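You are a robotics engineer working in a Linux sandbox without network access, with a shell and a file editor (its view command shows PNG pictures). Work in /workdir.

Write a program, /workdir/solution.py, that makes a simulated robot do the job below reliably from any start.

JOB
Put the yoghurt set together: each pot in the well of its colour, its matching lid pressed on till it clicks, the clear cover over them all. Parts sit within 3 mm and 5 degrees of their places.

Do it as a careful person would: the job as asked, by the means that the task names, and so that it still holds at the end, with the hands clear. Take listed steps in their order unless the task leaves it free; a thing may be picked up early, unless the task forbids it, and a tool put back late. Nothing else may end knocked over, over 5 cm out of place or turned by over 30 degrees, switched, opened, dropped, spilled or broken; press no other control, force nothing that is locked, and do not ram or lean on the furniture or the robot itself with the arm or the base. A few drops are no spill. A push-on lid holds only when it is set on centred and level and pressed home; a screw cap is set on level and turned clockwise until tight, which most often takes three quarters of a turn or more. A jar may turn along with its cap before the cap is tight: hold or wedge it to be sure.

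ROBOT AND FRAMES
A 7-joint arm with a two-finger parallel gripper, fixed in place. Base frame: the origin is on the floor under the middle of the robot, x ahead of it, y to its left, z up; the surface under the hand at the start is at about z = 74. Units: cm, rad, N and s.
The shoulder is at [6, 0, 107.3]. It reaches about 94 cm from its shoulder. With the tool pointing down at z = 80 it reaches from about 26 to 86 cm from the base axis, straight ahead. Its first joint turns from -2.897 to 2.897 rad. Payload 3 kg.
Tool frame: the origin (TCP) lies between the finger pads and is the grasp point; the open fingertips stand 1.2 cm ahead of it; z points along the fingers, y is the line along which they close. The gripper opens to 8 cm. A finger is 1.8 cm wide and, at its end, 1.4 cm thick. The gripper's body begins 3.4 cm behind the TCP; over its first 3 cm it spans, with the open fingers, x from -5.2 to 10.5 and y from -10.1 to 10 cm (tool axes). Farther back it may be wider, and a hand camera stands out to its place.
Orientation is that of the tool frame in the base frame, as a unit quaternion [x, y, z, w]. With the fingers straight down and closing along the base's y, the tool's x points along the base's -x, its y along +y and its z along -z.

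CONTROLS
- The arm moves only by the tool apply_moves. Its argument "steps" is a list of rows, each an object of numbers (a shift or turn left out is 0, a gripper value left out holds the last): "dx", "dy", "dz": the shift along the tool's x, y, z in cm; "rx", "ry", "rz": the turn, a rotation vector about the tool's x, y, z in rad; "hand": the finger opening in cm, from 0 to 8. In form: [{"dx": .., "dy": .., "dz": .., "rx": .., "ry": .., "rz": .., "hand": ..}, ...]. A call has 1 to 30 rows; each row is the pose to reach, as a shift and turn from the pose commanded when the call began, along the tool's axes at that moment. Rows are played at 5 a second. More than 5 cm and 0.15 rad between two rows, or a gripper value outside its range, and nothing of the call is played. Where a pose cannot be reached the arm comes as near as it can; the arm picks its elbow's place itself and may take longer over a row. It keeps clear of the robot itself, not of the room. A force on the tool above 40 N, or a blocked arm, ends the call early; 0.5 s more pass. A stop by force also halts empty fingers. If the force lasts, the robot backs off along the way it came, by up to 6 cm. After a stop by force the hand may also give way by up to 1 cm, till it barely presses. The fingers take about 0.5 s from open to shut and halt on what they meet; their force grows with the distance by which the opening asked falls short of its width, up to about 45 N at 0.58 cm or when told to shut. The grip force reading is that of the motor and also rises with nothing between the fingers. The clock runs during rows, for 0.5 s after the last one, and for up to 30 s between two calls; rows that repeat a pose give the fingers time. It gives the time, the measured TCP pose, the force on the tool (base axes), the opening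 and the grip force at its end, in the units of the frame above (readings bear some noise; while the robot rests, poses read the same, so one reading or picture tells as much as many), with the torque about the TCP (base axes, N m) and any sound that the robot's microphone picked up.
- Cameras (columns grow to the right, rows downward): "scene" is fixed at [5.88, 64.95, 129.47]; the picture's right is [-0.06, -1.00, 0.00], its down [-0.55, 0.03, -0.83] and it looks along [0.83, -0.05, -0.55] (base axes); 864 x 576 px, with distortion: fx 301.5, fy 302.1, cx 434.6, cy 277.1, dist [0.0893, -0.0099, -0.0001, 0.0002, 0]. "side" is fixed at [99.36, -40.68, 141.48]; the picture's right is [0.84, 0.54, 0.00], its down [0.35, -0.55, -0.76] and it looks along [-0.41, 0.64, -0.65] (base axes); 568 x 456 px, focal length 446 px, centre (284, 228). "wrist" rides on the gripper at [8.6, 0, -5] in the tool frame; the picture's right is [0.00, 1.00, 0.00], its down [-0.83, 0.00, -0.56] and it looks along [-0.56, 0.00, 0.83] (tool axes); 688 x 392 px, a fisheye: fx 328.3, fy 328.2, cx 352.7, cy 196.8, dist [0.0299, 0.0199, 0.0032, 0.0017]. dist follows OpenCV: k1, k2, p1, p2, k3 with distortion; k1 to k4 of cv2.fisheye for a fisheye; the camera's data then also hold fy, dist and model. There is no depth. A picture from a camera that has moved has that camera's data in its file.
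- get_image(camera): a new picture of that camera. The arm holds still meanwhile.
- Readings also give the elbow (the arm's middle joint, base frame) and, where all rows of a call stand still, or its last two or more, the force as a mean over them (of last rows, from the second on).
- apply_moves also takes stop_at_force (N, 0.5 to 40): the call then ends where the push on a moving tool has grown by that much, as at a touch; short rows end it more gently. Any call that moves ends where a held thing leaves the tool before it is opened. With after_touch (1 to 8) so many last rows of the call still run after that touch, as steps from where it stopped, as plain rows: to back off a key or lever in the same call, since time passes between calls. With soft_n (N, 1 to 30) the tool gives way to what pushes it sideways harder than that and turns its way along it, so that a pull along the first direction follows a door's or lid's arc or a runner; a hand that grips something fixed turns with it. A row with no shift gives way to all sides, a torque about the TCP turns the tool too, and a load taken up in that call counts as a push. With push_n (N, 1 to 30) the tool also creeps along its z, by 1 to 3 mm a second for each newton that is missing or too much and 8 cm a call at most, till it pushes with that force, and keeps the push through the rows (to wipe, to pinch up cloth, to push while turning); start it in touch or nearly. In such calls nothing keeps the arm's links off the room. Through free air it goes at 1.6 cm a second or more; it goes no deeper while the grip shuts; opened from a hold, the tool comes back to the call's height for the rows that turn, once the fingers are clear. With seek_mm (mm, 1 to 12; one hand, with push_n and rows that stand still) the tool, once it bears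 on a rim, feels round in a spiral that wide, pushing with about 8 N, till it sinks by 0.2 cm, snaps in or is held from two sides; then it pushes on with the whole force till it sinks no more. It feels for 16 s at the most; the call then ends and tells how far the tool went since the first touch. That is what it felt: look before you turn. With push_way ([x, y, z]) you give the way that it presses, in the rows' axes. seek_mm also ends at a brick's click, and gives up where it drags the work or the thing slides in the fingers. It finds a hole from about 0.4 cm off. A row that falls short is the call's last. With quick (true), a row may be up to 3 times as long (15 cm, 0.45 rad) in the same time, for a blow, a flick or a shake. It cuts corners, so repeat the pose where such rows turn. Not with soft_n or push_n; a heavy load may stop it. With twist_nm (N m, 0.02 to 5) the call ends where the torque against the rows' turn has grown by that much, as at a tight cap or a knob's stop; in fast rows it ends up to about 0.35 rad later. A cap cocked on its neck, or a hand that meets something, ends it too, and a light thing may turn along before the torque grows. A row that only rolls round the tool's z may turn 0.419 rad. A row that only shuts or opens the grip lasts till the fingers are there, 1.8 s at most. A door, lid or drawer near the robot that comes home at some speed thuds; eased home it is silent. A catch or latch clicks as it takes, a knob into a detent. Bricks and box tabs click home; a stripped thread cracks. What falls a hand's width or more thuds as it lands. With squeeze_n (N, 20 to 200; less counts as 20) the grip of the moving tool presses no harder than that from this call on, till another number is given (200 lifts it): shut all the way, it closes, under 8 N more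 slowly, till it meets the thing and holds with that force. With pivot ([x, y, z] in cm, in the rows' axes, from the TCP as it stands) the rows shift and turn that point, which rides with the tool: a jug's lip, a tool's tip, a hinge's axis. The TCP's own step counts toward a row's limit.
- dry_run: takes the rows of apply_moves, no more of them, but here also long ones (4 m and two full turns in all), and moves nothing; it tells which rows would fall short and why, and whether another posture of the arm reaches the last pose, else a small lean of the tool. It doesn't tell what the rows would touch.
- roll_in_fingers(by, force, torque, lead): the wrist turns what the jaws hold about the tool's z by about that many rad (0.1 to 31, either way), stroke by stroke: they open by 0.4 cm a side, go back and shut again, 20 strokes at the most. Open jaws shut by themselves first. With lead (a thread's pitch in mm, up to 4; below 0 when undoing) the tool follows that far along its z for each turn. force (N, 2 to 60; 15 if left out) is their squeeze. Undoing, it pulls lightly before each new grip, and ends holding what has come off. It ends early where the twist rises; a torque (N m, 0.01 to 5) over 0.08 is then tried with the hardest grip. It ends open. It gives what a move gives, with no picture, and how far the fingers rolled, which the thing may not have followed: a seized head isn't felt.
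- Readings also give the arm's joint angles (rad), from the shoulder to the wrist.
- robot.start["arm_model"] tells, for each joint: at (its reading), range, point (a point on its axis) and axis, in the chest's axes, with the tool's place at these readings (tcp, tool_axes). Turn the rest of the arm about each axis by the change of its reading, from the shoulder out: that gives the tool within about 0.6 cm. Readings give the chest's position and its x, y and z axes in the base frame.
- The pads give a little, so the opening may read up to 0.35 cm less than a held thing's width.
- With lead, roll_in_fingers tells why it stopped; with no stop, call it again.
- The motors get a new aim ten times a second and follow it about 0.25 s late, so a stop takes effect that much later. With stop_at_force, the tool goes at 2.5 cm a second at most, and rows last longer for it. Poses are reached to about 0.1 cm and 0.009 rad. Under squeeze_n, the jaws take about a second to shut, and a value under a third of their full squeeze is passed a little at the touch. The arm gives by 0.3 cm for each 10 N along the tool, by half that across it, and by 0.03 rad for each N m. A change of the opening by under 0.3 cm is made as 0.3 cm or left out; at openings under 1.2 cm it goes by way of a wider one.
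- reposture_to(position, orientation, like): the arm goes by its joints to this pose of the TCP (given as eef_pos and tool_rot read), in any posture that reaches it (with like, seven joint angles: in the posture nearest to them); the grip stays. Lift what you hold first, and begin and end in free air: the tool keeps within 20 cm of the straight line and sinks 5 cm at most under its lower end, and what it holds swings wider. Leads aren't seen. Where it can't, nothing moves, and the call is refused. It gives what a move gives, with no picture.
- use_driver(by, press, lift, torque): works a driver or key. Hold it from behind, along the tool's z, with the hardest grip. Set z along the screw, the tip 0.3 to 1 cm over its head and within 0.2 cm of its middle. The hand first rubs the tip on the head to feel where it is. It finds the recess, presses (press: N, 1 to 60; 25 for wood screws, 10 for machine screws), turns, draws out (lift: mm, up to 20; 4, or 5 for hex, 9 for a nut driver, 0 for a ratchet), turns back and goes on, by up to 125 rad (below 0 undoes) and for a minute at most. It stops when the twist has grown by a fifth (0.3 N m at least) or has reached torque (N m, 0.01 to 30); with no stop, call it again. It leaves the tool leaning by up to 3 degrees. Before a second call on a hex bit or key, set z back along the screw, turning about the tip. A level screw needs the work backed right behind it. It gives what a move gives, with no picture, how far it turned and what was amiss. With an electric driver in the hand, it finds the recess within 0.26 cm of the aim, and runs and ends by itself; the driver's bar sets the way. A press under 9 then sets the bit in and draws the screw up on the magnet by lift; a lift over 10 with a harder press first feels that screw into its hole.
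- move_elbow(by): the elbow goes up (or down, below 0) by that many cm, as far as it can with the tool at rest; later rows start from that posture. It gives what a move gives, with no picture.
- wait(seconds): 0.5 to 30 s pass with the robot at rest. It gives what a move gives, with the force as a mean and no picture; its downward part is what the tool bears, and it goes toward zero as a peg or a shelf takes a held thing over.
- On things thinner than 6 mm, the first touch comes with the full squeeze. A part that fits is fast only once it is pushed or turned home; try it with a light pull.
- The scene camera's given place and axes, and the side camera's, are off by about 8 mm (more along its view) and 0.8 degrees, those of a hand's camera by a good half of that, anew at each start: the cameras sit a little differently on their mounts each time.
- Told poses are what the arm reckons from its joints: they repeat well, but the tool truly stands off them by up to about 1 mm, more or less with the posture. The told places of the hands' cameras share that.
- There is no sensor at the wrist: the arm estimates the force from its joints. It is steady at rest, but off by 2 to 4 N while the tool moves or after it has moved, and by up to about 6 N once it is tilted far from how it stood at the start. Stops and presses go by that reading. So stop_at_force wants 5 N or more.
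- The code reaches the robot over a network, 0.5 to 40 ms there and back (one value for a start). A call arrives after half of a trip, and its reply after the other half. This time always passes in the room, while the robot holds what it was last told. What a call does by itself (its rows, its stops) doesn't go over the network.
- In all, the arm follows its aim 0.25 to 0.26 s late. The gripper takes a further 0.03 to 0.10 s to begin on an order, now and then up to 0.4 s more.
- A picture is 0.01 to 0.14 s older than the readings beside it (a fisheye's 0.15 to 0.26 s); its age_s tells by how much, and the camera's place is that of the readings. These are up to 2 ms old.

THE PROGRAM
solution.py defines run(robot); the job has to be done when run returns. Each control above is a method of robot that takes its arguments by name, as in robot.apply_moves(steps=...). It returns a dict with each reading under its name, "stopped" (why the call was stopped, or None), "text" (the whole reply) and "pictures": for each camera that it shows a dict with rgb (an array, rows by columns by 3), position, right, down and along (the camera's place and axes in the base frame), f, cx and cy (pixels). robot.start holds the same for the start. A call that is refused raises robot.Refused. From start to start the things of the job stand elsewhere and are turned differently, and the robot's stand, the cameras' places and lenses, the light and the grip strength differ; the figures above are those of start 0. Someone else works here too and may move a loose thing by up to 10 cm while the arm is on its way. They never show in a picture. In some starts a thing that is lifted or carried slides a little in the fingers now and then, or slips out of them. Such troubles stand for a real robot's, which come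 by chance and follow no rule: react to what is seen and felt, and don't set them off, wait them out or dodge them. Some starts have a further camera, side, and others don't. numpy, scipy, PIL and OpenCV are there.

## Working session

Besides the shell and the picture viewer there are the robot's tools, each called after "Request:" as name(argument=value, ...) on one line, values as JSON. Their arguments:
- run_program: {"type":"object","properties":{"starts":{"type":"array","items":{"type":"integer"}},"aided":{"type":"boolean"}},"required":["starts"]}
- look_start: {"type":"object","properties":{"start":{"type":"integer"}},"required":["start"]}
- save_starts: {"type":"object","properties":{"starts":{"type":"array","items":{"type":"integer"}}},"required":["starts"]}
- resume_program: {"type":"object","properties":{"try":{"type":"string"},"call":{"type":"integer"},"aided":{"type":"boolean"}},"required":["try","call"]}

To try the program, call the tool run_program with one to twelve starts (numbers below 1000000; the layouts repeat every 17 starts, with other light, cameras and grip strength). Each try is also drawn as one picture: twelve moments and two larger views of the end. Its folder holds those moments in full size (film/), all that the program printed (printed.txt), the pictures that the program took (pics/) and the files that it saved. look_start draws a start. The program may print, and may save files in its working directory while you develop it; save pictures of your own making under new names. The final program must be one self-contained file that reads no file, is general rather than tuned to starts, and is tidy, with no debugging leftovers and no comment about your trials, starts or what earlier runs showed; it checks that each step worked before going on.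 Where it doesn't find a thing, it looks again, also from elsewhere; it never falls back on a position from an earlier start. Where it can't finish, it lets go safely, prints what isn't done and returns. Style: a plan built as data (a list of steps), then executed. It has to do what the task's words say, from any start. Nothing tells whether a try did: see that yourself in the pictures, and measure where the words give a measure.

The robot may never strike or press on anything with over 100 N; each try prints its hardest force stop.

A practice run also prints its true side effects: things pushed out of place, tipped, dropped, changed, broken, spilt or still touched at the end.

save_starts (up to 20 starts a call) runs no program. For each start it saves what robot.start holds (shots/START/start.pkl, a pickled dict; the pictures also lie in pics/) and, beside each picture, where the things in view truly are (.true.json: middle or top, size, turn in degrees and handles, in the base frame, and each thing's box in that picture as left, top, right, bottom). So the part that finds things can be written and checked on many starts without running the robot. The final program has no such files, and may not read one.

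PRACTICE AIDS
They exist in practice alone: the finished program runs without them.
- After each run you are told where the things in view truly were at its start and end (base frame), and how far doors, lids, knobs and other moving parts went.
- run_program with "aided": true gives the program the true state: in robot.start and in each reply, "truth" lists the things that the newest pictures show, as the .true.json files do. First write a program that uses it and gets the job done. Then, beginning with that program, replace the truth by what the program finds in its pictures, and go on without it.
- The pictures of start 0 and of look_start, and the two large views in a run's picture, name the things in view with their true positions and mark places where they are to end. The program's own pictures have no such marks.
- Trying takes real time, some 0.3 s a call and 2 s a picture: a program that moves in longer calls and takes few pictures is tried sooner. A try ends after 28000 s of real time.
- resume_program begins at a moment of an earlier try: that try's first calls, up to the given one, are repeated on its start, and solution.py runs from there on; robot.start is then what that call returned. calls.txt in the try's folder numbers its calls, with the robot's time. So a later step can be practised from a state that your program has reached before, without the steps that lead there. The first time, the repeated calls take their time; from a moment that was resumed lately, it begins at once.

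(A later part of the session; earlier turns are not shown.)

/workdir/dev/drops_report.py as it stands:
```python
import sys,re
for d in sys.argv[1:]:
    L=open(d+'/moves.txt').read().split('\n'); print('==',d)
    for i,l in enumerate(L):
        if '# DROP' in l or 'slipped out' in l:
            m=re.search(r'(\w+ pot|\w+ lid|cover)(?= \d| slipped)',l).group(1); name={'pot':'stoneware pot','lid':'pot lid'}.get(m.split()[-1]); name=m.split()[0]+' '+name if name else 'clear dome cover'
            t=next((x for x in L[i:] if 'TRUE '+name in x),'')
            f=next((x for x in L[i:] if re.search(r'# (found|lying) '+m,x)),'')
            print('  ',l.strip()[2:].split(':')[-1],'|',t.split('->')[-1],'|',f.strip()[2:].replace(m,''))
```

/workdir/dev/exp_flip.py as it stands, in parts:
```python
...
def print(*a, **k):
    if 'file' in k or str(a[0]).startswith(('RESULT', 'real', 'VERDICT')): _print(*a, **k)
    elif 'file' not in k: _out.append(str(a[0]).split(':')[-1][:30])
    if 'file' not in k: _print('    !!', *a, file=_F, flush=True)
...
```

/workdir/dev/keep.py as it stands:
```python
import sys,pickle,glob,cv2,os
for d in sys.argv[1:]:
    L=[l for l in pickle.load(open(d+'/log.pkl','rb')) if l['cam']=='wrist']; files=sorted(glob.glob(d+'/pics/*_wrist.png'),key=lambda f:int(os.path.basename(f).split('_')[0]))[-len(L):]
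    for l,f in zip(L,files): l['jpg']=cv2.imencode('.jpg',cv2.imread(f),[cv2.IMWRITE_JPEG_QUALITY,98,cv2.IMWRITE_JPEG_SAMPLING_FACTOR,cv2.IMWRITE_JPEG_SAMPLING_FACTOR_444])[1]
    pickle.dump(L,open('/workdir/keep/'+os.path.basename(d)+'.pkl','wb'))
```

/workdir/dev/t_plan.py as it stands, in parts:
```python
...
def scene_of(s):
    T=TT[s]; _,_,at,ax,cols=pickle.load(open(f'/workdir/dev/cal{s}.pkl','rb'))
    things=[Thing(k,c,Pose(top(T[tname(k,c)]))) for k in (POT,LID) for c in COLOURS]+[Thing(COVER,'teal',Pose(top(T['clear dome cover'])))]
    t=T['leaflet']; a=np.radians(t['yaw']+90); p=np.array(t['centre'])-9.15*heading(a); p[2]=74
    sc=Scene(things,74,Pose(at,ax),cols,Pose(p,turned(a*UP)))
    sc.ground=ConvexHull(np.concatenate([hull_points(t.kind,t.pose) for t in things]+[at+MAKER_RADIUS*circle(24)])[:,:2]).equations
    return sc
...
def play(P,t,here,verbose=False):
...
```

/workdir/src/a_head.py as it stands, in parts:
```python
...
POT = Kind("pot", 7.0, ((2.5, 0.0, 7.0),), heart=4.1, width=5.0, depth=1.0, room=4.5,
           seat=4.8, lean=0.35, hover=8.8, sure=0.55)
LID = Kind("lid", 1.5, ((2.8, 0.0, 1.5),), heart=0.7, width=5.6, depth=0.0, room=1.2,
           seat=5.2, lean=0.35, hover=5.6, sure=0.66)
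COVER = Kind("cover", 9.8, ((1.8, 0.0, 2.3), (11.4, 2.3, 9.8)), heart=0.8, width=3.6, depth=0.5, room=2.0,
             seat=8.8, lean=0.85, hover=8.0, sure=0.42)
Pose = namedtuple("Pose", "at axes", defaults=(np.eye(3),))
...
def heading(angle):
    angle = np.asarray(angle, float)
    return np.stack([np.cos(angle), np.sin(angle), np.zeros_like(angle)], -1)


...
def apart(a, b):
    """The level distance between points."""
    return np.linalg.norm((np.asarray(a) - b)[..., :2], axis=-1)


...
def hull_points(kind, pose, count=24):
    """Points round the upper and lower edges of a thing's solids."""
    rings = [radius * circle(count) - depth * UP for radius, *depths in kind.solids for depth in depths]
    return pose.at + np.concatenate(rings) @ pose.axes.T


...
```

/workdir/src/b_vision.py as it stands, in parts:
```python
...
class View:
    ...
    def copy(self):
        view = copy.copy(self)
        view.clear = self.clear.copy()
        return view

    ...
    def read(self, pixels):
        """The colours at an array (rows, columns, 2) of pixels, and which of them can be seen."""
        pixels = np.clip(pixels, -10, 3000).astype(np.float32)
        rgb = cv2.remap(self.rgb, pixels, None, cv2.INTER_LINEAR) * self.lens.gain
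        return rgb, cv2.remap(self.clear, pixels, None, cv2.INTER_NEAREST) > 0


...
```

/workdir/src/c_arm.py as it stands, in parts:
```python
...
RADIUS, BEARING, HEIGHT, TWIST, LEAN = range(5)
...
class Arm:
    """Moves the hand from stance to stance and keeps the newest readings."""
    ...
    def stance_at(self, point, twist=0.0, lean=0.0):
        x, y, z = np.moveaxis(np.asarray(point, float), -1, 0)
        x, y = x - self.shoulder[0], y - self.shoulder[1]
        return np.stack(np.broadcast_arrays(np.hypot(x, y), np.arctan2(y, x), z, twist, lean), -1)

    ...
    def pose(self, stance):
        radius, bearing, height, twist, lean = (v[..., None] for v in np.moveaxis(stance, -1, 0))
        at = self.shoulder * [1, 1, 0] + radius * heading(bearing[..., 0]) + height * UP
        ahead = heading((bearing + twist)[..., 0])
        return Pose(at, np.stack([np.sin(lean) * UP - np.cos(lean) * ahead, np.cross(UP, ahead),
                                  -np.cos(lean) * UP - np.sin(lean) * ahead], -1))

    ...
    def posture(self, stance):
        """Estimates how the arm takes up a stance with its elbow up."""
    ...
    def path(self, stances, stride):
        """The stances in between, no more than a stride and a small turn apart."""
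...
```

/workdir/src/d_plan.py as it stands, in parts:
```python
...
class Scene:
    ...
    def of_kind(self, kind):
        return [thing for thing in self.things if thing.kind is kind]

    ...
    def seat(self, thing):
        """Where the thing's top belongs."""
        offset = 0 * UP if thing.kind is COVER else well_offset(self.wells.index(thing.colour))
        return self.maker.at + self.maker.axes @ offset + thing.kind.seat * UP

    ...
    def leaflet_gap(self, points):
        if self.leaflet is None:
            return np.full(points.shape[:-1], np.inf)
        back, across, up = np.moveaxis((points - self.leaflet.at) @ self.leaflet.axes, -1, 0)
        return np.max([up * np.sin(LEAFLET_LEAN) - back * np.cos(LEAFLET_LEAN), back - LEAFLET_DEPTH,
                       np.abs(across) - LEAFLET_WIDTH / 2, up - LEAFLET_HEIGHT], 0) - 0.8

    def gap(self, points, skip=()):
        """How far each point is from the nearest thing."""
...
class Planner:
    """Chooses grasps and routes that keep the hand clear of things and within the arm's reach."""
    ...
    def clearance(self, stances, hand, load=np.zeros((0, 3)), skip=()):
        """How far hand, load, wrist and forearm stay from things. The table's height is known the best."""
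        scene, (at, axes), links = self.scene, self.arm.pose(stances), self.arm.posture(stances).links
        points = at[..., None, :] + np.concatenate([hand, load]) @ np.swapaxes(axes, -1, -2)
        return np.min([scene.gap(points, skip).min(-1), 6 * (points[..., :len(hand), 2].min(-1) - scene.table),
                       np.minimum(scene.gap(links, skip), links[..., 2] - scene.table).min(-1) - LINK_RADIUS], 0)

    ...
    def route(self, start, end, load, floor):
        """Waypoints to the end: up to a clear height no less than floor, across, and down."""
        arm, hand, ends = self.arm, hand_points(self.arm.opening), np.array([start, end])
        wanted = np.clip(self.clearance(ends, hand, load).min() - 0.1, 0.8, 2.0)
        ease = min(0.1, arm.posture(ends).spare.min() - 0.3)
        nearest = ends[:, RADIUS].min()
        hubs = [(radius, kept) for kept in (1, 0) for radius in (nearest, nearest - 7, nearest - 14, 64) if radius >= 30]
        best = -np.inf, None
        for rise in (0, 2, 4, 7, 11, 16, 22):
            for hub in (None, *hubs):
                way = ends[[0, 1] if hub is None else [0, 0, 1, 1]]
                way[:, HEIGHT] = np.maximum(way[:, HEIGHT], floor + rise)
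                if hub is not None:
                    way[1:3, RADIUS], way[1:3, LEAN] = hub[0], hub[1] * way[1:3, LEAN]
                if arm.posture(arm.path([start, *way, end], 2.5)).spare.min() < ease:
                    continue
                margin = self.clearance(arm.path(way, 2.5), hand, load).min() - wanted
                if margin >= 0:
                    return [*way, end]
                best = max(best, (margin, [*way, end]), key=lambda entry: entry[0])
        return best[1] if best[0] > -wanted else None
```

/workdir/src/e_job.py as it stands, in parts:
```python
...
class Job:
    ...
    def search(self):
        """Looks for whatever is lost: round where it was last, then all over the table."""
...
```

Request:
run_program(starts=[76,77,78,79,80,83,85,86], aided=true)

```text
start 76: the program ran to its end; ended at 132 s after 72 calls; force stops 0; side effects: yog pot yellow is still touched; picture: runs/018_start76/film.png
truly, at the start (base frame, cm): yoghurt maker middle [55.5, 33.6, 76.7], turned -31.0 degrees; red stoneware pot middle [41.4, 22.5, 77.5], turned 157.0 degrees; orange stoneware pot middle [45.9, 55.5, 77.5], turned 138.0 degrees; yellow stoneware pot middle [21.8, 40.6, 77.5], turned -85.0 degrees; green stoneware pot middle [23.3, 61.2, 77.5], turned 76.0 degrees; blue stoneware pot middle [37.0, 72.6, 77.5], turned -135.0 degrees; purple stoneware pot middle [39.7, 60.6, 77.5], turned -27.0 degrees; clear dome cover middle [86.9, 20.5, 78.9], turned -32.0 degrees; red pot lid middle [59.1, 9.1, 74.7], turned 179.0 degrees; orange pot lid middle [14.1, 46.0, 74.7], turned -56.0 degrees; yellow pot lid middle [38.9, 49.6, 74.7], turned -31.0 degrees; green pot lid middle [75.2, 2.0, 74.7], turned -156.0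 degrees; blue pot lid middle [70.6, 9.9, 74.7], turned -33.0 degrees; purple pot lid middle [36.6, 37.3, 74.7], turned 80.0 degrees
truly, at the end (base frame, cm): yoghurt maker middle [55.5, 33.6, 76.7], turned -31.0 degrees; red stoneware pot middle [49.1, 30.2, 80.8], turned 159.0 degrees; orange stoneware pot middle [45.9, 55.5, 77.5], turned 138.0 degrees; yellow stoneware pot middle [23.1, 35.5, 76.5], turned -86.0 degrees; green stoneware pot middle [23.3, 61.2, 77.5], turned 76.0 degrees; blue stoneware pot middle [37.0, 72.6, 77.5], turned -135.0 degrees; purple stoneware pot middle [39.7, 60.6, 77.5], turned -27.0 degrees; clear dome cover middle [86.9, 20.5, 78.9], turned -32.0 degrees; red pot lid middle [59.1, 9.1, 74.7], turned 179.0 degrees; orange pot lid middle [14.1, 46.0, 74.7], turned -56.0 degrees; yellow pot lid middle [38.9, 49.6, 74.7], turned -31.0 degrees; green pot lid middle [75.2, 2.0, 74.7], turned -156.0 degrees; blue pot lid middle [70.6, 9.9, 74.7], turned -33.0 degrees; purple pot lid middle [36.6, 37.3, 74.7], turned 80.0 degrees
Not done: set the yellow pot in its well; set the green pot in its well; set the orange pot in its well; set the purple pot in its well; set the blue pot in its well; press the orange lid on; press the purple lid on; press the red lid on; press the yellow lid on; press the blue lid on; press the green lid on; put the cover on
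real 192 s, cpu 26 s, calls 71, pictures 24
VERDICT [('red pot lid', [3.73, -17.3, -9.3], 0), ('orange stoneware pot', [-6.11, 15.6, -3.3], 0), ('orange pot lid', [-35.23, 8.69, -9.3], 0), ('yellow stoneware pot', [-25.2, 1.77, -4.3], 90), ('yellow pot lid', [-10.43, 12.29, -9.3], 0), ('green stoneware pot', [-26.03, 23.89, -3.3], 0), ('green pot lid', [16.21, -25.3, -9.3], 0), ('blue stoneware pot', [-15.01, 32.7, -3.3], 0), ('blue pot lid', [11.61, -17.4, -9.3], 0), ('purple stoneware pot', [-12.31, 20.7, -3.3], 0), ('purple pot lid', [-11.7, 3.57, -9.3], 0), ('cover', [31.4, -13.1, -4.5], 0)]

start 77: the program ran to its end; ended at 1016 s after 481 calls; force stops 0; side effects: none; picture: runs/018_start77/film.png
truly, at the start (base frame, cm): yoghurt maker middle [55.1, 19.7, 76.7], turned -55.0 degrees; red stoneware pot middle [30.7, 45.3, 77.5], turned -52.0 degrees; orange stoneware pot middle [25.1, 39.1, 77.5], turned -95.0 degrees; yellow stoneware pot middle [28.7, 61.6, 77.5], turned 166.0 degrees; green stoneware pot middle [32.1, 23.3, 77.5], turned 30.0 degrees; blue stoneware pot middle [53.1, -1.9, 77.5], turned -76.0 degrees; purple stoneware pot middle [68.3, 33.1, 77.5], turned 59.0 degrees; clear dome cover middle [78.1, -0.4, 78.9], turned -53.0 degrees; red pot lid middle [56.4, -12.0, 74.7], turned 35.0 degrees; orange pot lid middle [44.1, 65.9, 74.7], turned -68.0 degrees; yellow pot lid middle [47.6, 37.0, 74.7], turned 30.0 degrees; green pot lid middle [63.6, -9.1, 74.7], turned -56.0 degrees; blue pot lid middle [79.4, -23.9, 74.7], turned 122.0 degrees; purple pot lid middle [50.1, 54.8, 74.7], turned -168.0 degrees
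truly, at the end (base frame, cm): yoghurt maker middle [55.1, 19.7, 76.7], turned -55.0 degrees; red stoneware pot middle [48.0, 19.0, 80.8], turned -36.0 degrees; orange stoneware pot middle [52.1, 13.2, 80.8], turned -144.0 degrees; yellow stoneware pot middle [59.3, 13.7, 80.8], turned 71.0 degrees; green stoneware pot middle [62.3, 20.4, 80.8], turned 8.0 degrees; blue stoneware pot middle [58.1, 26.3, 80.8], turned -64.0 degrees; purple stoneware pot middle [51.0, 25.6, 80.8], turned -91.0 degrees; clear dome cover middle [55.1, 19.7, 83.4], turned -38.0 degrees; red pot lid middle [48.0, 19.0, 84.0], turned 127.0 degrees; orange pot lid middle [52.1, 13.2, 84.0], turned -159.0 degrees; yellow pot lid middle [59.3, 13.7, 84.0], turned 95.0 degrees; green pot lid middle [62.3, 20.4, 84.0], turned 49.0 degrees; blue pot lid middle [58.1, 26.3, 84.0], turned 156.0 degrees; purple pot lid middle [51.0, 25.6, 84.0], turned 177.0 degrees
The set is together.
real 1929 s, cpu 298 s, calls 480, pictures 169
VERDICT ok

start 78: the program ran to its end; ended at 781 s after 406 calls; force stops 0; side effects: none; picture: runs/018_start78/film.png
truly, at the start (base frame, cm): yoghurt maker middle [66.2, 7.6, 76.7], turned 36.0 degrees; red stoneware pot middle [42.4, 18.3, 77.5], turned -170.0 degrees; orange stoneware pot middle [72.4, 29.9, 77.5], turned -59.0 degrees; yellow stoneware pot middle [57.8, 38.8, 77.5], turned -130.0 degrees; green stoneware pot middle [58.6, 54.9, 77.5], turned -83.0 degrees; blue stoneware pot middle [55.7, 23.0, 77.5], turned 134.0 degrees; purple stoneware pot middle [44.9, 32.5, 77.5], turned -72.0 degrees; clear dome cover middle [94.8, -12.9, 78.9], turned -43.0 degrees; red pot lid middle [64.6, -14.7, 74.7], turned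 118.0 degrees; orange pot lid middle [46.5, 55.6, 74.7], turned 94.0 degrees; yellow pot lid middle [62.4, 46.3, 74.7], turned 140.0 degrees; green pot lid middle [77.5, -28.9, 74.7], turned 169.0 degrees; blue pot lid middle [71.9, -20.4, 74.7], turned 130.0 degrees; purple pot lid middle [40.4, 41.9, 74.7], turned 136.0 degrees
truly, at the end (base frame, cm): yoghurt maker middle [66.2, 7.6, 76.7], turned 36.0 degrees; red stoneware pot middle [67.1, 0.5, 80.8], turned 164.0 degrees; orange stoneware pot middle [72.8, 4.7, 80.8], turned 33.0 degrees; yellow stoneware pot middle [72.1, 11.9, 80.8], turned -163.0 degrees; green stoneware pot middle [65.5, 14.8, 80.8], turned 175.0 degrees; blue stoneware pot middle [59.6, 10.5, 80.8], turned 109.0 degrees; purple stoneware pot middle [60.3, 3.4, 80.8], turned -107.0 degrees; clear dome cover middle [66.2, 7.7, 83.4], turned -113.0 degrees; red pot lid middle [67.1, 0.5, 84.0], turned 173.0 degrees; orange pot lid middle [72.8, 4.7, 84.0], turned 102.0 degrees; yellow pot lid middle [72.1, 11.9, 84.0], turned 80.0 degrees; green pot lid middle [65.5, 14.8, 84.0], turned -102.0 degrees; blue pot lid middle [59.6, 10.5, 84.0], turned 135.0 degrees; purple pot lid middle [60.3, 3.4, 84.0], turned 37.0 degrees
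The set is together.
real 1452 s, cpu 106 s, calls 405, pictures 126
VERDICT ok

start 79: the program ran to its end; ended at 647 s after 331 calls; force stops 0; side effects: none; picture: runs/018_start79/film.png
truly, at the start (base frame, cm): yoghurt maker middle [71.1, 15.9, 76.7], turned -49.0 degrees; red stoneware pot middle [69.9, 38.9, 77.5], turned -148.0 degrees; orange stoneware pot middle [42.9, 29.6, 77.5], turned 88.0 degrees; yellow stoneware pot middle [32.2, 47.8, 77.5], turned 37.0 degrees; green stoneware pot middle [61.7, 56.1, 77.5], turned -142.0 degrees; blue stoneware pot middle [61.0, 45.1, 77.5], turned -166.0 degrees; purple stoneware pot middle [33.9, 34.7, 77.5], turned -112.0 degrees; clear dome cover middle [94.5, -1.5, 78.9], turned 141.0 degrees; red pot lid middle [52.0, 10.1, 74.7], turned 38.0 degrees; orange pot lid middle [52.4, 58.1, 74.7], turned 137.0 degrees; yellow pot lid middle [58.9, 33.8, 74.7], turned -26.0 degrees; green pot lid middle [85.7, -19.3, 74.7], turned 121.0 degrees; blue pot lid middle [71.4, -9.8, 74.7], turned 149.0 degrees; purple pot lid middle [52.3, 41.0, 74.7], turned -67.0 degrees
truly, at the end (base frame, cm): yoghurt maker middle [71.1, 15.9, 76.7], turned -49.0 degrees; red stoneware pot middle [64.1, 14.6, 80.8], turned -100.0 degrees; orange stoneware pot middle [68.9, 9.1, 80.8], turned -1.0 degrees; yellow stoneware pot middle [75.9, 10.5, 80.8], turned 66.0 degrees; green stoneware pot middle [78.1, 17.3, 80.8], turned 179.0 degrees; blue stoneware pot middle [73.5, 22.7, 80.8], turned 132.0 degrees; purple stoneware pot middle [66.4, 21.3, 80.8], turned -143.0 degrees; clear dome cover middle [71.1, 15.8, 83.4], turned 151.0 degrees; red pot lid middle [64.1, 14.6, 84.0], turned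 86.0 degrees; orange pot lid middle [68.9, 9.1, 84.0], turned 64.0 degrees; yellow pot lid middle [75.9, 10.5, 84.0], turned -60.0 degrees; green pot lid middle [78.1, 17.3, 84.0], turned -159.0 degrees; blue pot lid middle [73.5, 22.7, 84.0], turned 107.0 degrees; purple pot lid middle [66.4, 21.3, 84.0], turned 9.0 degrees
The set is together.
real 1137 s, cpu 58 s, calls 330, pictures 97
VERDICT ok

start 80: the program ran to its end; ended at 591 s after 305 calls; force stops 0; side effects: none; picture: runs/018_start80/film.png
truly, at the start (base frame, cm): yoghurt maker middle [51.1, 36.5, 76.7], turned 140.0 degrees; red stoneware pot middle [31.0, 24.8, 77.5], turned -57.0 degrees; orange stoneware pot middle [32.0, 57.0, 77.5], turned 156.0 degrees; yellow stoneware pot middle [26.7, 64.1, 77.5], turned 52.0 degrees; green stoneware pot middle [11.2, 55.4, 77.5], turned -119.0 degrees; blue stoneware pot middle [19.4, 34.9, 77.5], turned -149.0 degrees; purple stoneware pot middle [16.1, 45.4, 77.5], turned 149.0 degrees; clear dome cover middle [88.1, 25.4, 78.9], turned -149.0 degrees; red pot lid middle [59.2, 11.3, 74.7], turned 23.0 degrees; orange pot lid middle [26.3, 44.4, 74.7], turned -174.0 degrees; yellow pot lid middle [39.6, 52.4, 74.7], turned 36.0 degrees; green pot lid middle [79.1, 0.4, 74.7], turned -48.0 degrees; blue pot lid middle [75.1, 9.9, 74.7], turned 62.0 degrees; purple pot lid middle [40.7, 20.6, 74.7], turned 60.0 degrees
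truly, at the end (base frame, cm): yoghurt maker middle [51.1, 36.5, 76.7], turned 140.0 degrees; red stoneware pot middle [57.9, 39.1, 80.8], turned -65.0 degrees; orange stoneware pot middle [52.3, 43.7, 80.8], turned 134.0 degrees; yellow stoneware pot middle [45.6, 41.2, 80.8], turned 120.0 degrees; green stoneware pot middle [44.4, 34.1, 80.8], turned 164.0 degrees; blue stoneware pot middle [50.0, 29.4, 80.8], turned 176.0 degrees; purple stoneware pot middle [56.7, 32.0, 80.8], turned 122.0 degrees; clear dome cover middle [51.2, 36.6, 83.4], turned -127.0 degrees; red pot lid middle [57.9, 39.1, 84.0], turned -120.0 degrees; orange pot lid middle [52.3, 43.7, 84.0], turned 94.0 degrees; yellow pot lid middle [45.6, 41.2, 84.0], turned 101.0 degrees; green pot lid middle [44.4, 34.1, 84.0], turned 103.0 degrees; blue pot lid middle [50.0, 29.4, 84.0], turned 36.0 degrees; purple pot lid middle [56.7, 32.0, 84.0], turned 79.0 degrees
The set is together.
real 1048 s, cpu 79 s, calls 304, pictures 94
VERDICT ok

start 83: the program ran to its end; ended at 565 s after 305 calls; force stops 0; side effects: none; picture: runs/018_start83/film.png
truly, at the start (base frame, cm): yoghurt maker middle [69.2, 30.4, 76.7], turned -44.0 degrees; red stoneware pot middle [58.7, 46.4, 77.5], turned 94.0 degrees; orange stoneware pot middle [81.4, 43.5, 77.5], turned 128.0 degrees; yellow stoneware pot middle [31.7, 55.5, 77.5], turned -129.0 degrees; green stoneware pot middle [40.8, 65.2, 77.5], turned -153.0 degrees; blue stoneware pot middle [51.4, 36.5, 77.5], turned -122.0 degrees; purple stoneware pot middle [62.1, 56.5, 77.5], turned 112.0 degrees; clear dome cover middle [90.9, 15.2, 78.9], turned -39.0 degrees; red pot lid middle [64.9, 10.4, 74.7], turned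 -164.0 degrees; orange pot lid middle [36.0, 42.3, 74.7], turned -95.0 degrees; yellow pot lid middle [73.9, 50.1, 74.7], turned 121.0 degrees; green pot lid middle [86.8, -9.9, 74.7], turned 56.0 degrees; blue pot lid middle [83.3, -1.7, 74.7], turned 150.0 degrees; purple pot lid middle [45.0, 46.2, 74.7], turned -136.0 degrees
truly, at the end (base frame, cm): yoghurt maker middle [69.2, 30.4, 76.7], turned -44.0 degrees; red stoneware pot middle [62.4, 28.4, 80.8], turned 74.0 degrees; orange stoneware pot middle [67.5, 23.5, 80.8], turned 85.0 degrees; yellow stoneware pot middle [74.4, 25.5, 80.8], turned -175.0 degrees; green stoneware pot middle [76.2, 32.5, 80.8], turned 170.0 degrees; blue stoneware pot middle [71.0, 37.5, 80.8], turned -131.0 degrees; purple stoneware pot middle [64.1, 35.5, 80.8], turned 110.0 degrees; clear dome cover middle [90.9, 15.2, 78.9], turned -39.0 degrees; red pot lid middle [62.4, 28.4, 84.0], turned -95.0 degrees; orange pot lid middle [67.5, 23.5, 84.0], turned -136.0 degrees; yellow pot lid middle [73.2, 46.6, 74.7], turned 104.0 degrees; green pot lid middle [76.2, 32.5, 84.0], turned 164.0 degrees; blue pot lid middle [71.0, 37.5, 84.0], turned -110.0 degrees; purple pot lid middle [64.1, 35.5, 84.0], turned -142.0 degrees
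Not done: press the yellow lid on; put the cover on
real 970 s, cpu 66 s, calls 304, pictures 100
VERDICT [('yellow pot lid', [2.26, 9.21, -9.3], 0), ('cover', [21.7, -15.2, -4.5], 0)]

start 85: the program ran to its end; ended at 1326 s after 709 calls; force stops 0; side effects: none; picture: runs/018_start85/film.png
truly, at the start (base frame, cm): yoghurt maker middle [64.1, 33.5, 76.7], turned 139.0 degrees; red stoneware pot middle [39.5, 36.8, 77.5], turned -168.0 degrees; orange stoneware pot middle [55.1, 63.1, 77.5], turned 166.0 degrees; yellow stoneware pot middle [43.6, 57.4, 77.5], turned 57.0 degrees; green stoneware pot middle [56.0, 74.1, 77.5], turned 102.0 degrees; blue stoneware pot middle [30.6, 57.9, 77.5], turned 120.0 degrees; purple stoneware pot middle [53.2, 54.7, 77.5], turned 45.0 degrees; clear dome cover middle [88.0, 15.5, 78.9], turned -46.0 degrees; red pot lid middle [69.6, 5.3, 74.7], turned 111.0 degrees; orange pot lid middle [31.1, 42.5, 74.7], turned 145.0 degrees; yellow pot lid middle [39.0, 48.1, 74.7], turned -31.0 degrees; green pot lid middle [83.4, -5.1, 74.7], turned 114.0 degrees; blue pot lid middle [59.2, 14.5, 74.7], turned -137.0 degrees; purple pot lid middle [52.1, 19.7, 74.7], turned 58.0 degrees
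truly, at the end (base frame, cm): yoghurt maker middle [64.1, 33.5, 76.7], turned 139.0 degrees; red stoneware pot middle [70.9, 36.0, 80.8], turned 172.0 degrees; orange stoneware pot middle [65.5, 40.7, 80.8], turned 82.0 degrees; yellow stoneware pot middle [58.7, 38.3, 80.8], turned 117.0 degrees; green stoneware pot middle [57.3, 31.1, 80.8], turned 159.0 degrees; blue stoneware pot middle [62.7, 26.5, 80.8], turned 81.0 degrees; purple stoneware pot middle [69.6, 28.8, 80.8], turned 32.0 degrees; clear dome cover middle [77.9, 27.3, 83.8], turned -46.0 degrees; red pot lid middle [70.9, 36.0, 84.0], turned -157.0 degrees; orange pot lid middle [65.5, 40.7, 84.0], turned 155.0 degrees; yellow pot lid middle [58.7, 38.3, 84.0], turned 30.0 degrees; green pot lid middle [57.3, 31.1, 84.0], turned 163.0 degrees; blue pot lid middle [62.7, 26.5, 84.0], turned 172.0 degrees; purple pot lid middle [69.6, 28.8, 84.0], turned 88.0 degrees
Not done: put the cover on
real 2459 s, cpu 335 s, calls 708, pictures 271
VERDICT [('cover', [13.8, -6.2, 0.4], 29)]

start 86: the program ran to its end; ended at 1757 s after 814 calls; force stops 0; side effects: yog lid yellow on the floor; picture: runs/018_start86/film.png
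truly, at the start (base frame, cm): yoghurt maker middle [63.4, 13.0, 76.7], turned -56.0 degrees; red stoneware pot middle [71.8, 31.3, 77.5], turned -102.0 degrees; orange stoneware pot middle [60.8, 32.3, 77.5], turned 46.0 degrees; yellow stoneware pot middle [38.9, 44.7, 77.5], turned -46.0 degrees; green stoneware pot middle [71.4, 47.2, 77.5], turned 151.0 degrees; blue stoneware pot middle [48.9, 3.6, 77.5], turned 149.0 degrees; purple stoneware pot middle [38.0, 24.4, 77.5], turned 99.0 degrees; clear dome cover middle [83.6, -6.5, 78.9], turned -48.0 degrees; red pot lid middle [61.2, -11.6, 74.7], turned 5.0 degrees; orange pot lid middle [32.3, 31.9, 74.7], turned 96.0 degrees; yellow pot lid middle [46.9, 35.4, 74.7], turned 37.0 degrees; green pot lid middle [87.5, -26.0, 74.7], turned 39.0 degrees; blue pot lid middle [71.6, -21.3, 74.7], turned -15.0 degrees; purple pot lid middle [67.8, 55.6, 74.7], turned 26.0 degrees
truly, at the end (base frame, cm): yoghurt maker middle [63.4, 13.0, 76.7], turned -56.0 degrees; red stoneware pot middle [56.2, 12.5, 80.8], turned -33.0 degrees; orange stoneware pot middle [60.3, 6.5, 80.8], turned 57.0 degrees; yellow stoneware pot middle [67.4, 7.0, 80.8], turned -75.0 degrees; green stoneware pot middle [70.7, 13.4, 80.8], turned 63.0 degrees; blue stoneware pot middle [66.7, 19.4, 80.8], turned 143.0 degrees; purple stoneware pot middle [59.5, 18.9, 80.8], turned 90.0 degrees; clear dome cover middle [86.8, 0.8, 78.9], turned -48.0 degrees; red pot lid middle [56.2, 12.5, 84.0], turned 112.0 degrees; orange pot lid middle [60.3, 6.5, 84.0], turned 110.0 degrees; yellow pot lid middle [13.8, -30.8, 0.7], turned 19.0 degrees; green pot lid middle [70.7, 13.4, 84.0], turned 156.0 degrees; blue pot lid middle [66.7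, 19.4, 84.0], turned -66.0 degrees; purple pot lid middle [59.5, 18.9, 84.0], turned 37.0 degrees
Not done: press the yellow lid on; put the cover on
real 3325 s, cpu 706 s, calls 813, pictures 328
VERDICT [('yellow pot lid', [-43.63, -39.77, -83.3], 0), ('cover', [23.4, -12.2, -4.5], 0)]
```

```bash
cd /workdir; ls runs/018_start76 runs/018_start76/pics | head -20; python3 dev/keep.py runs/018_*; ls -la keep | grep 018; python3 dev/drops_report.py runs/018_* | cut -c1-150
```

```text
runs/018_start76:
calls.txt
film
film.png
log.pkl
moves.txt
pics
printed.txt
solution.py

runs/018_start76/pics:
000_scene.json
000_scene.png
000_side.json
000_side.png
000_wrist.json
000_wrist.png
002_wrist.json
002_wrist.png
005_wrist.json
-rw-r--r--  1 agent agent  3728081 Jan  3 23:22 018_start76.pkl
-rw-r--r--  1 agent agent 21088314 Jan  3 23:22 018_start77.pkl
-rw-r--r--  1 agent agent 17865327 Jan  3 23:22 018_start78.pkl
-rw-r--r--  1 agent agent 13520075 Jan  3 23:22 018_start79.pkl
-rw-r--r--  1 agent agent 17122130 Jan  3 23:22 018_start80.pkl
-rw-r--r--  1 agent agent 14871243 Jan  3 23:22 018_start83.pkl
-rw-r--r--  1 agent agent 39136491 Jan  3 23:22 018_start85.pkl
-rw-r--r--  1 agent agent 57894678 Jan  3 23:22 018_start86.pkl
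== runs/018_start76
   DROP red pot 3 8 |  [49.2, 30.2, 89.6] tilt 0 | found  [41.46, 22.29, 81.09] 0.86 2.41 0.00
   DROP yellow pot 4 18 |  [23.1, 35.6, 76.5] tilt 90 | lying  [19.65, 35.36, 76.58] 1.57 0.90
== runs/018_start77
   DROP red pot 10 13 |  [39.9, 30.1, 76.5] tilt 90 | lying  [36.97, 31.95, 76.51] 1.57 0.86
   DROP yellow pot 20 22 |  [59.3, 13.7, 80.8] tilt 0 | lying  [58.97, 13.67, 84.51] 0.00 0.52
   DROP purple pot 3 12 |  [70.7, 22.3, 76.5] tilt 90 | lying  [73.39, 20.27, 76.5] 1.57 0.83
   DROP green lid 5 13 |  [56.7, -2.1, 74.7] tilt 180 | lying  [56.69, -2.13, 74.01] 3.14 0.92
   DROP purple lid 2 15 |  [50.7, 54.9, 74.7] tilt 0 | found  [50.7, 54.9, 75.51] 0.96 2.38 0.00
   DROP cover 2 15 |  [79.1, 0.9, 78.9] tilt 0 | found  [79.09, 0.93, 83.81] 0.85 1.70 0.00
== runs/018_start78
   DROP purple pot 6 14 |  [53.8, 33.5, 76.5] tilt 90 | lying  [53.21, 36.87, 76.48] 1.57 0.91
   DROP yellow pot 4 12 |  [58.3, 31.1, 76.5] tilt 90 | lying  [58.58, 27.64, 76.48] 1.57 0.90
   DROP orange pot 2 13 |  [69.5, 37.7, 76.5] tilt 90 | lying  [68.22, 40.94, 76.49] 1.57 0.96
   DROP orange lid 2 18 |  [72.9, 4.8, 89.6] tilt 0 | found  [46.24, 55.81, 75.49] 0.99 0.41 0.00
   DROP yellow lid 6 15 |  [66.2, 36.0, 74.7] tilt 0 | found  [66.15, 36.06, 75.49] 0.89 1.57 0.00
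   DROP cover 3 16 |  [96.0, -13.3, 78.9] tilt 0 | found  [96.0, -13.35, 83.79] 0.61 1.11 0.00
== runs/018_start79
   DROP purple pot 4 15 |  [34.4, 34.7, 77.5] tilt 0 | found  [34.46, 34.72, 81.1] 0.85 6.94 0.00
   DROP orange pot 3 16 |  [35.4, 28.4, 76.5] tilt 90 | lying  [32.03, 27.82, 76.59] 1.57 0.82
   DROP yellow pot 8 23 |  [49.7, 46.1, 76.5] tilt 90 | lying  [53.1, 46.62, 76.59] 1.57 0.93
   DROP purple lid 4 15 |  [55.3, 36.0, 75.6] tilt 18 | lying  [55.13, 36.09, 76.34] 0.29 0.97
   DROP orange lid 2 17 |  [68.8, 9.0, 89.5] tilt 0 | found  [52.29, 58.1, 75.6] 0.89 1.41 0.00
   DROP cover 4 14 |  [94.9, -1.5, 78.9] tilt 0 | found  [95.0, -1.52, 83.9] 0.62 0.88 0.00
== runs/018_start80
   DROP blue pot 5 14 |  [23.7, 35.7, 77.5] tilt 0 | found  [23.69, 35.77, 81.13] 0.90 10.87 0.00
   DROP purple pot 11 16 |  [42.3, 41.4, 83.0] tilt 0 | lying  [42.3, 41.5, 86.61] 0.00 0.86
   DROP green pot 6 15 |  [21.6, 52.3, 77.5] tilt 0 | found  [21.66, 52.38, 81.13] 0.86 17.16 0.00
   DROP purple lid 6 14 |  [41.4, 21.5, 74.7] tilt 0 | found  [41.47, 21.5, 75.63] 0.95 7.84 0.00
   DROP red lid 6 14 |  [58.7, 17.0, 74.7] tilt 180 | lying  [58.7, 17.11, 74.13] 3.14 0.93
== runs/018_start83
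   DROP blue pot 4 10 |  [52.3, 36.6, 77.5] tilt 0 | found  [52.35, 36.54, 80.99] 0.88 9.50 0.00
   DROP red pot 5 10 |  [60.1, 42.3, 77.5] tilt 0 | found  [60.13, 42.31, 80.99] 0.94 3.44 0.00
   DROP purple pot 11 18 |  [64.0, 44.1, 77.5] tilt 0 | found  [64.04, 44.05, 80.99] 0.84 1.13 0.00
   DROP purple lid 4 15 |  [46.6, 46.1, 74.7] tilt 0 | found  [46.66, 46.06, 75.49] 1.00 1.49 0.00
   DROP yellow lid 6 26 |  [73.2, 46.6, 74.7] tilt 0 | found  [73.2, 46.58, 75.49] 0.93 4.68 0.00
== runs/018_start85
   DROP blue pot 4 16 |  [31.0, 57.7, 77.5] tilt 0 | found  [31.01, 57.65, 81.0] 0.84 9.91 0.00
   DROP yellow pot 3 11 |  [39.8, 63.0, 76.5] tilt 90 | lying  [37.91, 65.81, 76.49] 1.57 1.00
   DROP orange pot 5 12 |  [51.0, 60.0, 76.5] tilt 90 | lying  [47.69, 60.7, 76.5] 1.57 0.91
   DROP yellow lid 5 10 |  [48.5, 43.8, 74.7] tilt 0 | found  [48.49, 43.7, 75.5] 0.87 1.75 0.00
   DROP green lid 6 16 |  [72.1, 2.8, 74.7] tilt 180 | lying  [72.09, 2.64, 74.0] 3.14 0.89
   DROP cover 5 15 |  [77.9, 27.3, 83.8] tilt 29 | 
== runs/018_start86
   DROP blue pot 4 17 |  [50.1, 3.7, 77.5] tilt 0 | found  [50.2, 3.69, 81.09] 0.91 8.25 0.00
   DROP orange pot 5 18 |  [56.2, 29.6, 77.5] tilt 0 | found  [56.32, 29.56, 81.09] 0.91 0.43 0.00
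   DROP green pot 3 19 |  [71.1, 47.0, 77.5] tilt 0 | found  [71.21, 47.02, 81.09] 0.93 3.16 0.00
   DROP yellow lid 13 19 |  [13.8, -30.8, 0.7] tilt 0 | 
   DROP purple lid 4 14 |  [68.5, 47.5, 74.7] tilt 0 | found  [68.58, 47.59, 75.59] 0.94 8.78 0.00
   DROP cover 2 25 |  [86.8, 0.8, 78.9] tilt 0 | lying  [86.95, 0.8, 83.89] 0.00 0.61
```

```bash
cd /workdir && grep -n -A40 'DROP yellow' runs/018_start76/moves.txt | cut -c1-220 | grep -v -E 'check|picture' | tail -32; grep '!!' runs/018_start76/moves.txt | cut -c1-140 | uniq -c | head -12
```

```text
114:    # DROP yellow pot 4 18
115-59 apply 6  t 104.2 [29.67, 36.6, 90.37] F [0.4, -0.8, 2.2] g 6.19 0.1 q [0.55, -0.03, 0.45, 2.61, 0.02, 0.57, -0.42] thud  
116-60 apply 3  t 105.3 [29.67, 36.59, 90.37] F [0.5, -0.9, 2.2] g 6.5 0.1 q [0.55, -0.03, 0.45, 2.61, 0.02, 0.57, -0.42]   
117-    !! set the yellow pot in its well: test drop of the yellow pot
118-61 apply 8  t 107.4 [14.11, 28.87, 104.99] F [0.2, -2.1, 0.3] g 6.5 0.1 q [0.87, -0.86, 0.41, 2.82, 0.33, 1.17, -0.29]   
120-    TRUE yellow stoneware pot [21.8, 40.6, 77.5] -> [23.1, 35.6, 76.5] tilt 90
121-63 move_ 0 {'by': 20} t 108.6 [14.15, 28.88, 104.99] F [0.1, -1.0, 0.9] g 6.5 0.1 q [1.17, -0.8, 0.12, 2.83, 0.1, 1.12, -0.08]   
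122-64 apply 6  t 110.3 [26.98, 35.93, 104.95] F [1.0, -1.1, 0.7] g 6.5 0.1 q [0.97, -0.38, 0.06, 2.52, 0.03, 0.99, -0.03]   
124-66 apply 6  t 112.1 [31.37, 20.38, 105.07] F [-0.1, -1.4, 0.9] g 6.5 0.1 q [0.77, -0.7, -0.09, 2.76, -0.06, 1.08, 0.06]   
130-    # fallen yellow [24.67, 35.62, 74.89] 0 0.90 229 [19.67, 35.42, 76.46]
131-    # options [0.9, 0.53, 0.37, 1.08, 0.32, 0.66]
132-    # lying yellow pot [19.65, 35.36, 76.58] 1.57 0.90
133-    # take yellow pot yellow pot 1.64 [38.7, 1.16, 76.58, -1.09, -0.2] [30.02, 32.13, 81.09]
134-68 apply 11  t 119.5 [20.16, 35.44, 83.49] F [-0.1, -0.3, 1.3] g 6.5 0.2 q [0.44, 0.08, 0.67, 2.77, -0.85, 0.3, 1.83]   
138-70 apply 19 {'stop_at_force': 8.0} t 123.8 [21.43, 35.47, 76.56] F [1.2, -0.8, 2.4] g 6.5 0.2 q [1.33, 0.35, -0.27, 2.66, -1.05, 0.08, 2.07]   
139-71 apply 3  t 125.2 [21.43, 35.47, 76.56] F [1.1, -0.7, 2.2] g 4.9 36.2 q [1.33, 0.35, -0.27, 2.66, -1.05, 0.08, 2.07]   
140-    !! set the yellow pot in its well: there is no clear way
141-    !! set the yellow pot in its well: there is no clear way
142-    !! set the yellow pot in its well: there is no clear way
143-    !! free the hand: there is no clear way
144-    !! set the green pot in its well: there is no clear way
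145-    !! set the green pot in its well: there is no clear way
146-    !! set the green pot in its well: there is no clear way
147-    !! set the green pot in its well: there is no clear way
148-    !! free the hand: there is no clear way
149-    !! set the orange pot in its well: there is no clear way
150-    !! set the orange pot in its well: there is no clear way
151-    !! set the orange pot in its well: there is no clear way
152-    !! set the orange pot in its well: there is no clear way
153-    !! free the hand: there is no clear way
154-    !! set the purple pot in its well: there is no clear way
      1     !! set the red pot in its well: test drop of the red pot
      1     !! set the yellow pot in its well: test drop of the yellow pot
      3     !! set the yellow pot in its well: there is no clear way
      1     !! free the hand: there is no clear way
      4     !! set the green pot in its well: there is no clear way
      1     !! free the hand: there is no clear way
      4     !! set the orange pot in its well: there is no clear way
      1     !! free the hand: there is no clear way
      4     !! set the purple pot in its well: there is no clear way
      1     !! free the hand: there is no clear way
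      4     !! set the blue pot in its well: there is no clear way
      1     !! free the hand: there is no clear way
```

```bash
cd /workdir && grep -H -o -E '.{0,60}stopped in row [0-9]+: the held thing.{0,60}' runs/*/moves.txt | sed 's/moves.txt.*stopped//' ; grep -H 'slipped out' runs/*/moves.txt | cut -c1-130; echo; grep '!!' runs/018_start83/moves.txt | cut -c1-140 | uniq -c | tail -5;  grep '!!' runs/018_start85/moves.txt | cut -c1-140 | uniq -c | tail -7; grep '!!' runs/018_start77/moves.txt | cut -c1-140 | uniq -c;  grep '!!' runs/018_start78/moves.txt | cut -c1-140 | uniq -c | grep -v 'test drop'; grep -n -A22 'DROP cover' runs/018_start85/moves.txt | grep -E 'picture|fallen|lying' | cut -c1-140
```

```text
runs/013_start39/ in row 10: the held thing left the tool; the commanded pose is now the measured one 
runs/013_start42/ in row 4: the held thing left the tool; the commanded pose is now the measured one 
runs/013_start43/ in row 5: the held thing left the tool; the commanded pose is now the measured one 
runs/014_start39/ in row 4: the held thing left the tool; the commanded pose is now the measured one 
runs/015_start63/ in row 19: the held thing left the tool; the commanded pose is now the measured one 
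runs/016_start64/ in row 4: the held thing left the tool; the commanded pose is now the measured one 
runs/016_start64/ in row 4: the held thing left the tool; the commanded pose is now the measured one 
runs/016_start64/ in row 4: the held thing left the tool; the commanded pose is now the measured one 
runs/017_start70/ in row 4: the held thing left the tool; the commanded pose is now the measured one 
runs/013_start39/moves.txt:    !! press the purple lid on: the purple lid slipped out of the fingers
runs/013_start42/moves.txt:    !! set the green pot in its well: the green pot slipped out of the fingers
runs/013_start43/moves.txt:    !! set the green pot in its well: the green pot slipped out of the fingers
runs/014_start39/moves.txt:    !! set the blue pot in its well: the blue pot slipped out of the fingers
runs/015_start63/moves.txt:    !! free the hand: the green lid slipped out of the fingers
runs/016_start64/moves.txt:    !! set the green pot in its well: the green pot slipped out of the fingers
runs/016_start64/moves.txt:    !! set the red pot in its well: the red pot slipped out of the fingers
runs/016_start64/moves.txt:    !! set the yellow pot in its well: the yellow pot slipped out of the fingers
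runs/017_start70/moves.txt:    !! set the yellow pot in its well: the yellow pot slipped out of the fingers

      1     !! press the yellow lid on: test drop of the yellow lid
     11     !! press the yellow lid on: the hand can't get at the yellow lid
      1     !! Not done: press the yellow lid on; put the cover on
      1     !! real 970 s, cpu 66 s, calls 304, pictures 100
      1     !! VERDICT [('yellow pot lid', [2.26, 9.21, -9.3], 0), ('cover', [21.7, -15.2, -4.5], 0)]
      1     !! press the yellow lid on: test drop of the yellow lid
      1     !! press the green lid on: test drop of the green lid
      1     !! put the cover on: test drop of the cover
     11     !! put the cover on: the cover is not in sight
      1     !! Not done: put the cover on
      1     !! real 2459 s, cpu 335 s, calls 708, pictures 271
      1     !! VERDICT [('cover', [13.8, -6.2, 0.4], 29)]
      1     !! set the red pot in its well: test drop of the red pot
      1     !! set the yellow pot in its well: test drop of the yellow pot
      3     !! set the yellow pot in its well: the yellow pot is not in sight
      1     !! set the purple pot in its well: test drop of the purple pot
      1     !! press the green lid on: test drop of the green lid
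      1     !! press the purple lid on: test drop of the purple lid
      1     !! put the cover on: test drop of the cover
      1     !! The set is together.
      1     !! real 1929 s, cpu 298 s, calls 480, pictures 169
      1     !! VERDICT ok
      1     !! set the purple pot in its well: something has been moved
      1     !! The set is together.
      1     !! real 1452 s, cpu 106 s, calls 405, pictures 126
      1     !! VERDICT ok
654-351 picture 106
664-353 picture 107
666-355 picture 108
668-357 picture 109
669-    # fallen teal [81.53, 28.19, 83.2] 0 0.00 0 None
670-    # fallen teal [79.03, 46.69, 84.4] 0 0.00 0 None
671-    # fallen teal [64.03, 29.19, 79.6] 0 0.00 0 None
```

```bash
cd /workdir && python3 - <<'E'
d=open('src/d_plan.py').read()
old=d[d.index("        best = -np.inf, None\n        for rise in"):]
new='''        best = -np.inf, None
        for rise, hub in itertools.product((0, 2, 4, 7, 11, 16, 22), (None, *hubs)):
            way = ends[[0, 1] if hub is None else [0, 0, 1, 1]]
            way[:, HEIGHT] = np.maximum(way[:, HEIGHT], floor + rise)
            if hub is not None:
                way[1:3, RADIUS], way[1:3, LEAN] = hub[0], hub[1] * way[1:3, LEAN]
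            slack = min(arm.posture(arm.path([start, *way, end], 2.5)).spare.min() - ease, 0)
            if slack > best[0]:
                margin = min(self.clearance(arm.path(way, 2.5), hand, load).min() - wanted, 0)
                if margin > -wanted and slack + margin > best[0]:
                    best = slack + margin, [*way, end]
            if best[0] == 0:
                break
        return best[1]
'''
d=d.replace(old,new)
open('src/d_plan.py','w').write(d)
E
cd dev; cat > t_moved.py <<'E'
from t_plan import *
from multiprocessing import Pool
def one(a):
    s,k=a; rng=np.random.default_rng(s*100+k)
    sc=scene_of(s); arm=Arm(R); P=Planner(arm,sc)
    order=[t for kd in (POT,LID,COVER) for t in sorted(sc.of_kind(kd),key=lambda t:arm.stance_at(t.pose.at)[0])]; i=k%13; t=order[i]
    for o in order[:i]: o.pose=Pose(sc.seat(o)); o.home=True
    home=t.pose.at.copy()
    for _ in range(200):
        t.pose=Pose(home+rng.uniform(3,10)*heading(rng.uniform(0,7))); g=sc.gap(hull_points(t.kind,t.pose),(t,)).min()
        if g>1.0: break
    st=arm.stance_at(t.pose.at); p=t.pose.at
    msg,_,ok=play(P,t,np.array([50,st[1],105,0,0]))
    return ok,f'{s},{k} {msg} gap={g:.1f} mk={apart(p,sc.maker.at):.1f} lf={sc.leaflet_gap(p):.1f}'
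with Pool(2) as p: out=p.map(one,[(s,k) for s in range(17) for k in range(26)])
for ok,m in out:
    if not ok: print(m)
print(np.mean([o[0] for o in out]))
E
export OMP_NUM_THREADS=1 OPENBLAS_NUM_THREADS=1; time python3 t_moved.py; cd ..; python3 - <<'E'
import glob,re
for f in sorted(glob.glob('runs/*/moves.txt')):
    L=open(f).read().split('\n'); touched=set()
    for i,l in enumerate(L):
        m=re.search(r'# take (?:\w+ pot|\w+ lid|cover) (\w+ pot|\w+ lid|cover)',l)
        if m: cur=m.group(1)
        if re.search(r' g [345]\.\d+ [34]\d',l): touched.add(cur)
        m=re.search(r'TRUE (.*?) (\[.*?\]) -> (\[.*?\]) tilt (\d+)',l)
        if m:
            n=m.group(1).replace('stoneware ','').replace('pot lid','lid').replace('clear dome ','')
            if n not in touched: print(f[5:-10],n,m.group(2),m.group(3),m.group(4),'target',cur)
E
```

```text
1,18  [green pot r=90 STUCK] gap=2.6 mk=40.5 lf=5.1
1,23  [purple lid r=90 STUCK] gap=12.5 mk=46.8 lf=15.3
1,24  [green lid r=93 STUCK] gap=13.2 mk=54.2 lf=24.5
2,5  [green pot r=93 STUCK] gap=21.8 mk=60.4 lf=34.9
4,5  [orange pot r=91 STUCK] gap=6.5 mk=42.7 lf=9.0
5,18  [green pot r=93 STUCK] gap=10.2 mk=37.4 lf=12.7
5,25  [cover r=94 STUCK] gap=4.4 mk=37.4 lf=19.0
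7,12  [cover r=95 STUCK] gap=13.8 mk=39.6 lf=25.2
7,25  [cover r=97 STUCK] gap=19.8 mk=45.2 lf=31.2
10,12  [cover r=94 STUCK] gap=10.4 mk=40.2 lf=21.0
11,25  [cover r=96 STUCK] gap=7.8 mk=35.6 lf=17.7
13,5  [blue pot r=91 STUCK] gap=9.9 mk=40.8 lf=12.4
13,17  [purple pot r=91 STUCK] gap=4.6 mk=52.4 lf=28.3
15,25  [cover r=96 STUCK] gap=3.5 mk=33.6 lf=13.2
0.9683257918552036
real	0m25.042s
user	0m40.540s
sys	0m1.331s
Traceback (most recent call last):
  File "<stdin>", line 7, in <module>
NameError: name 'cur' is not defined. Did you mean: 'chr'?
```

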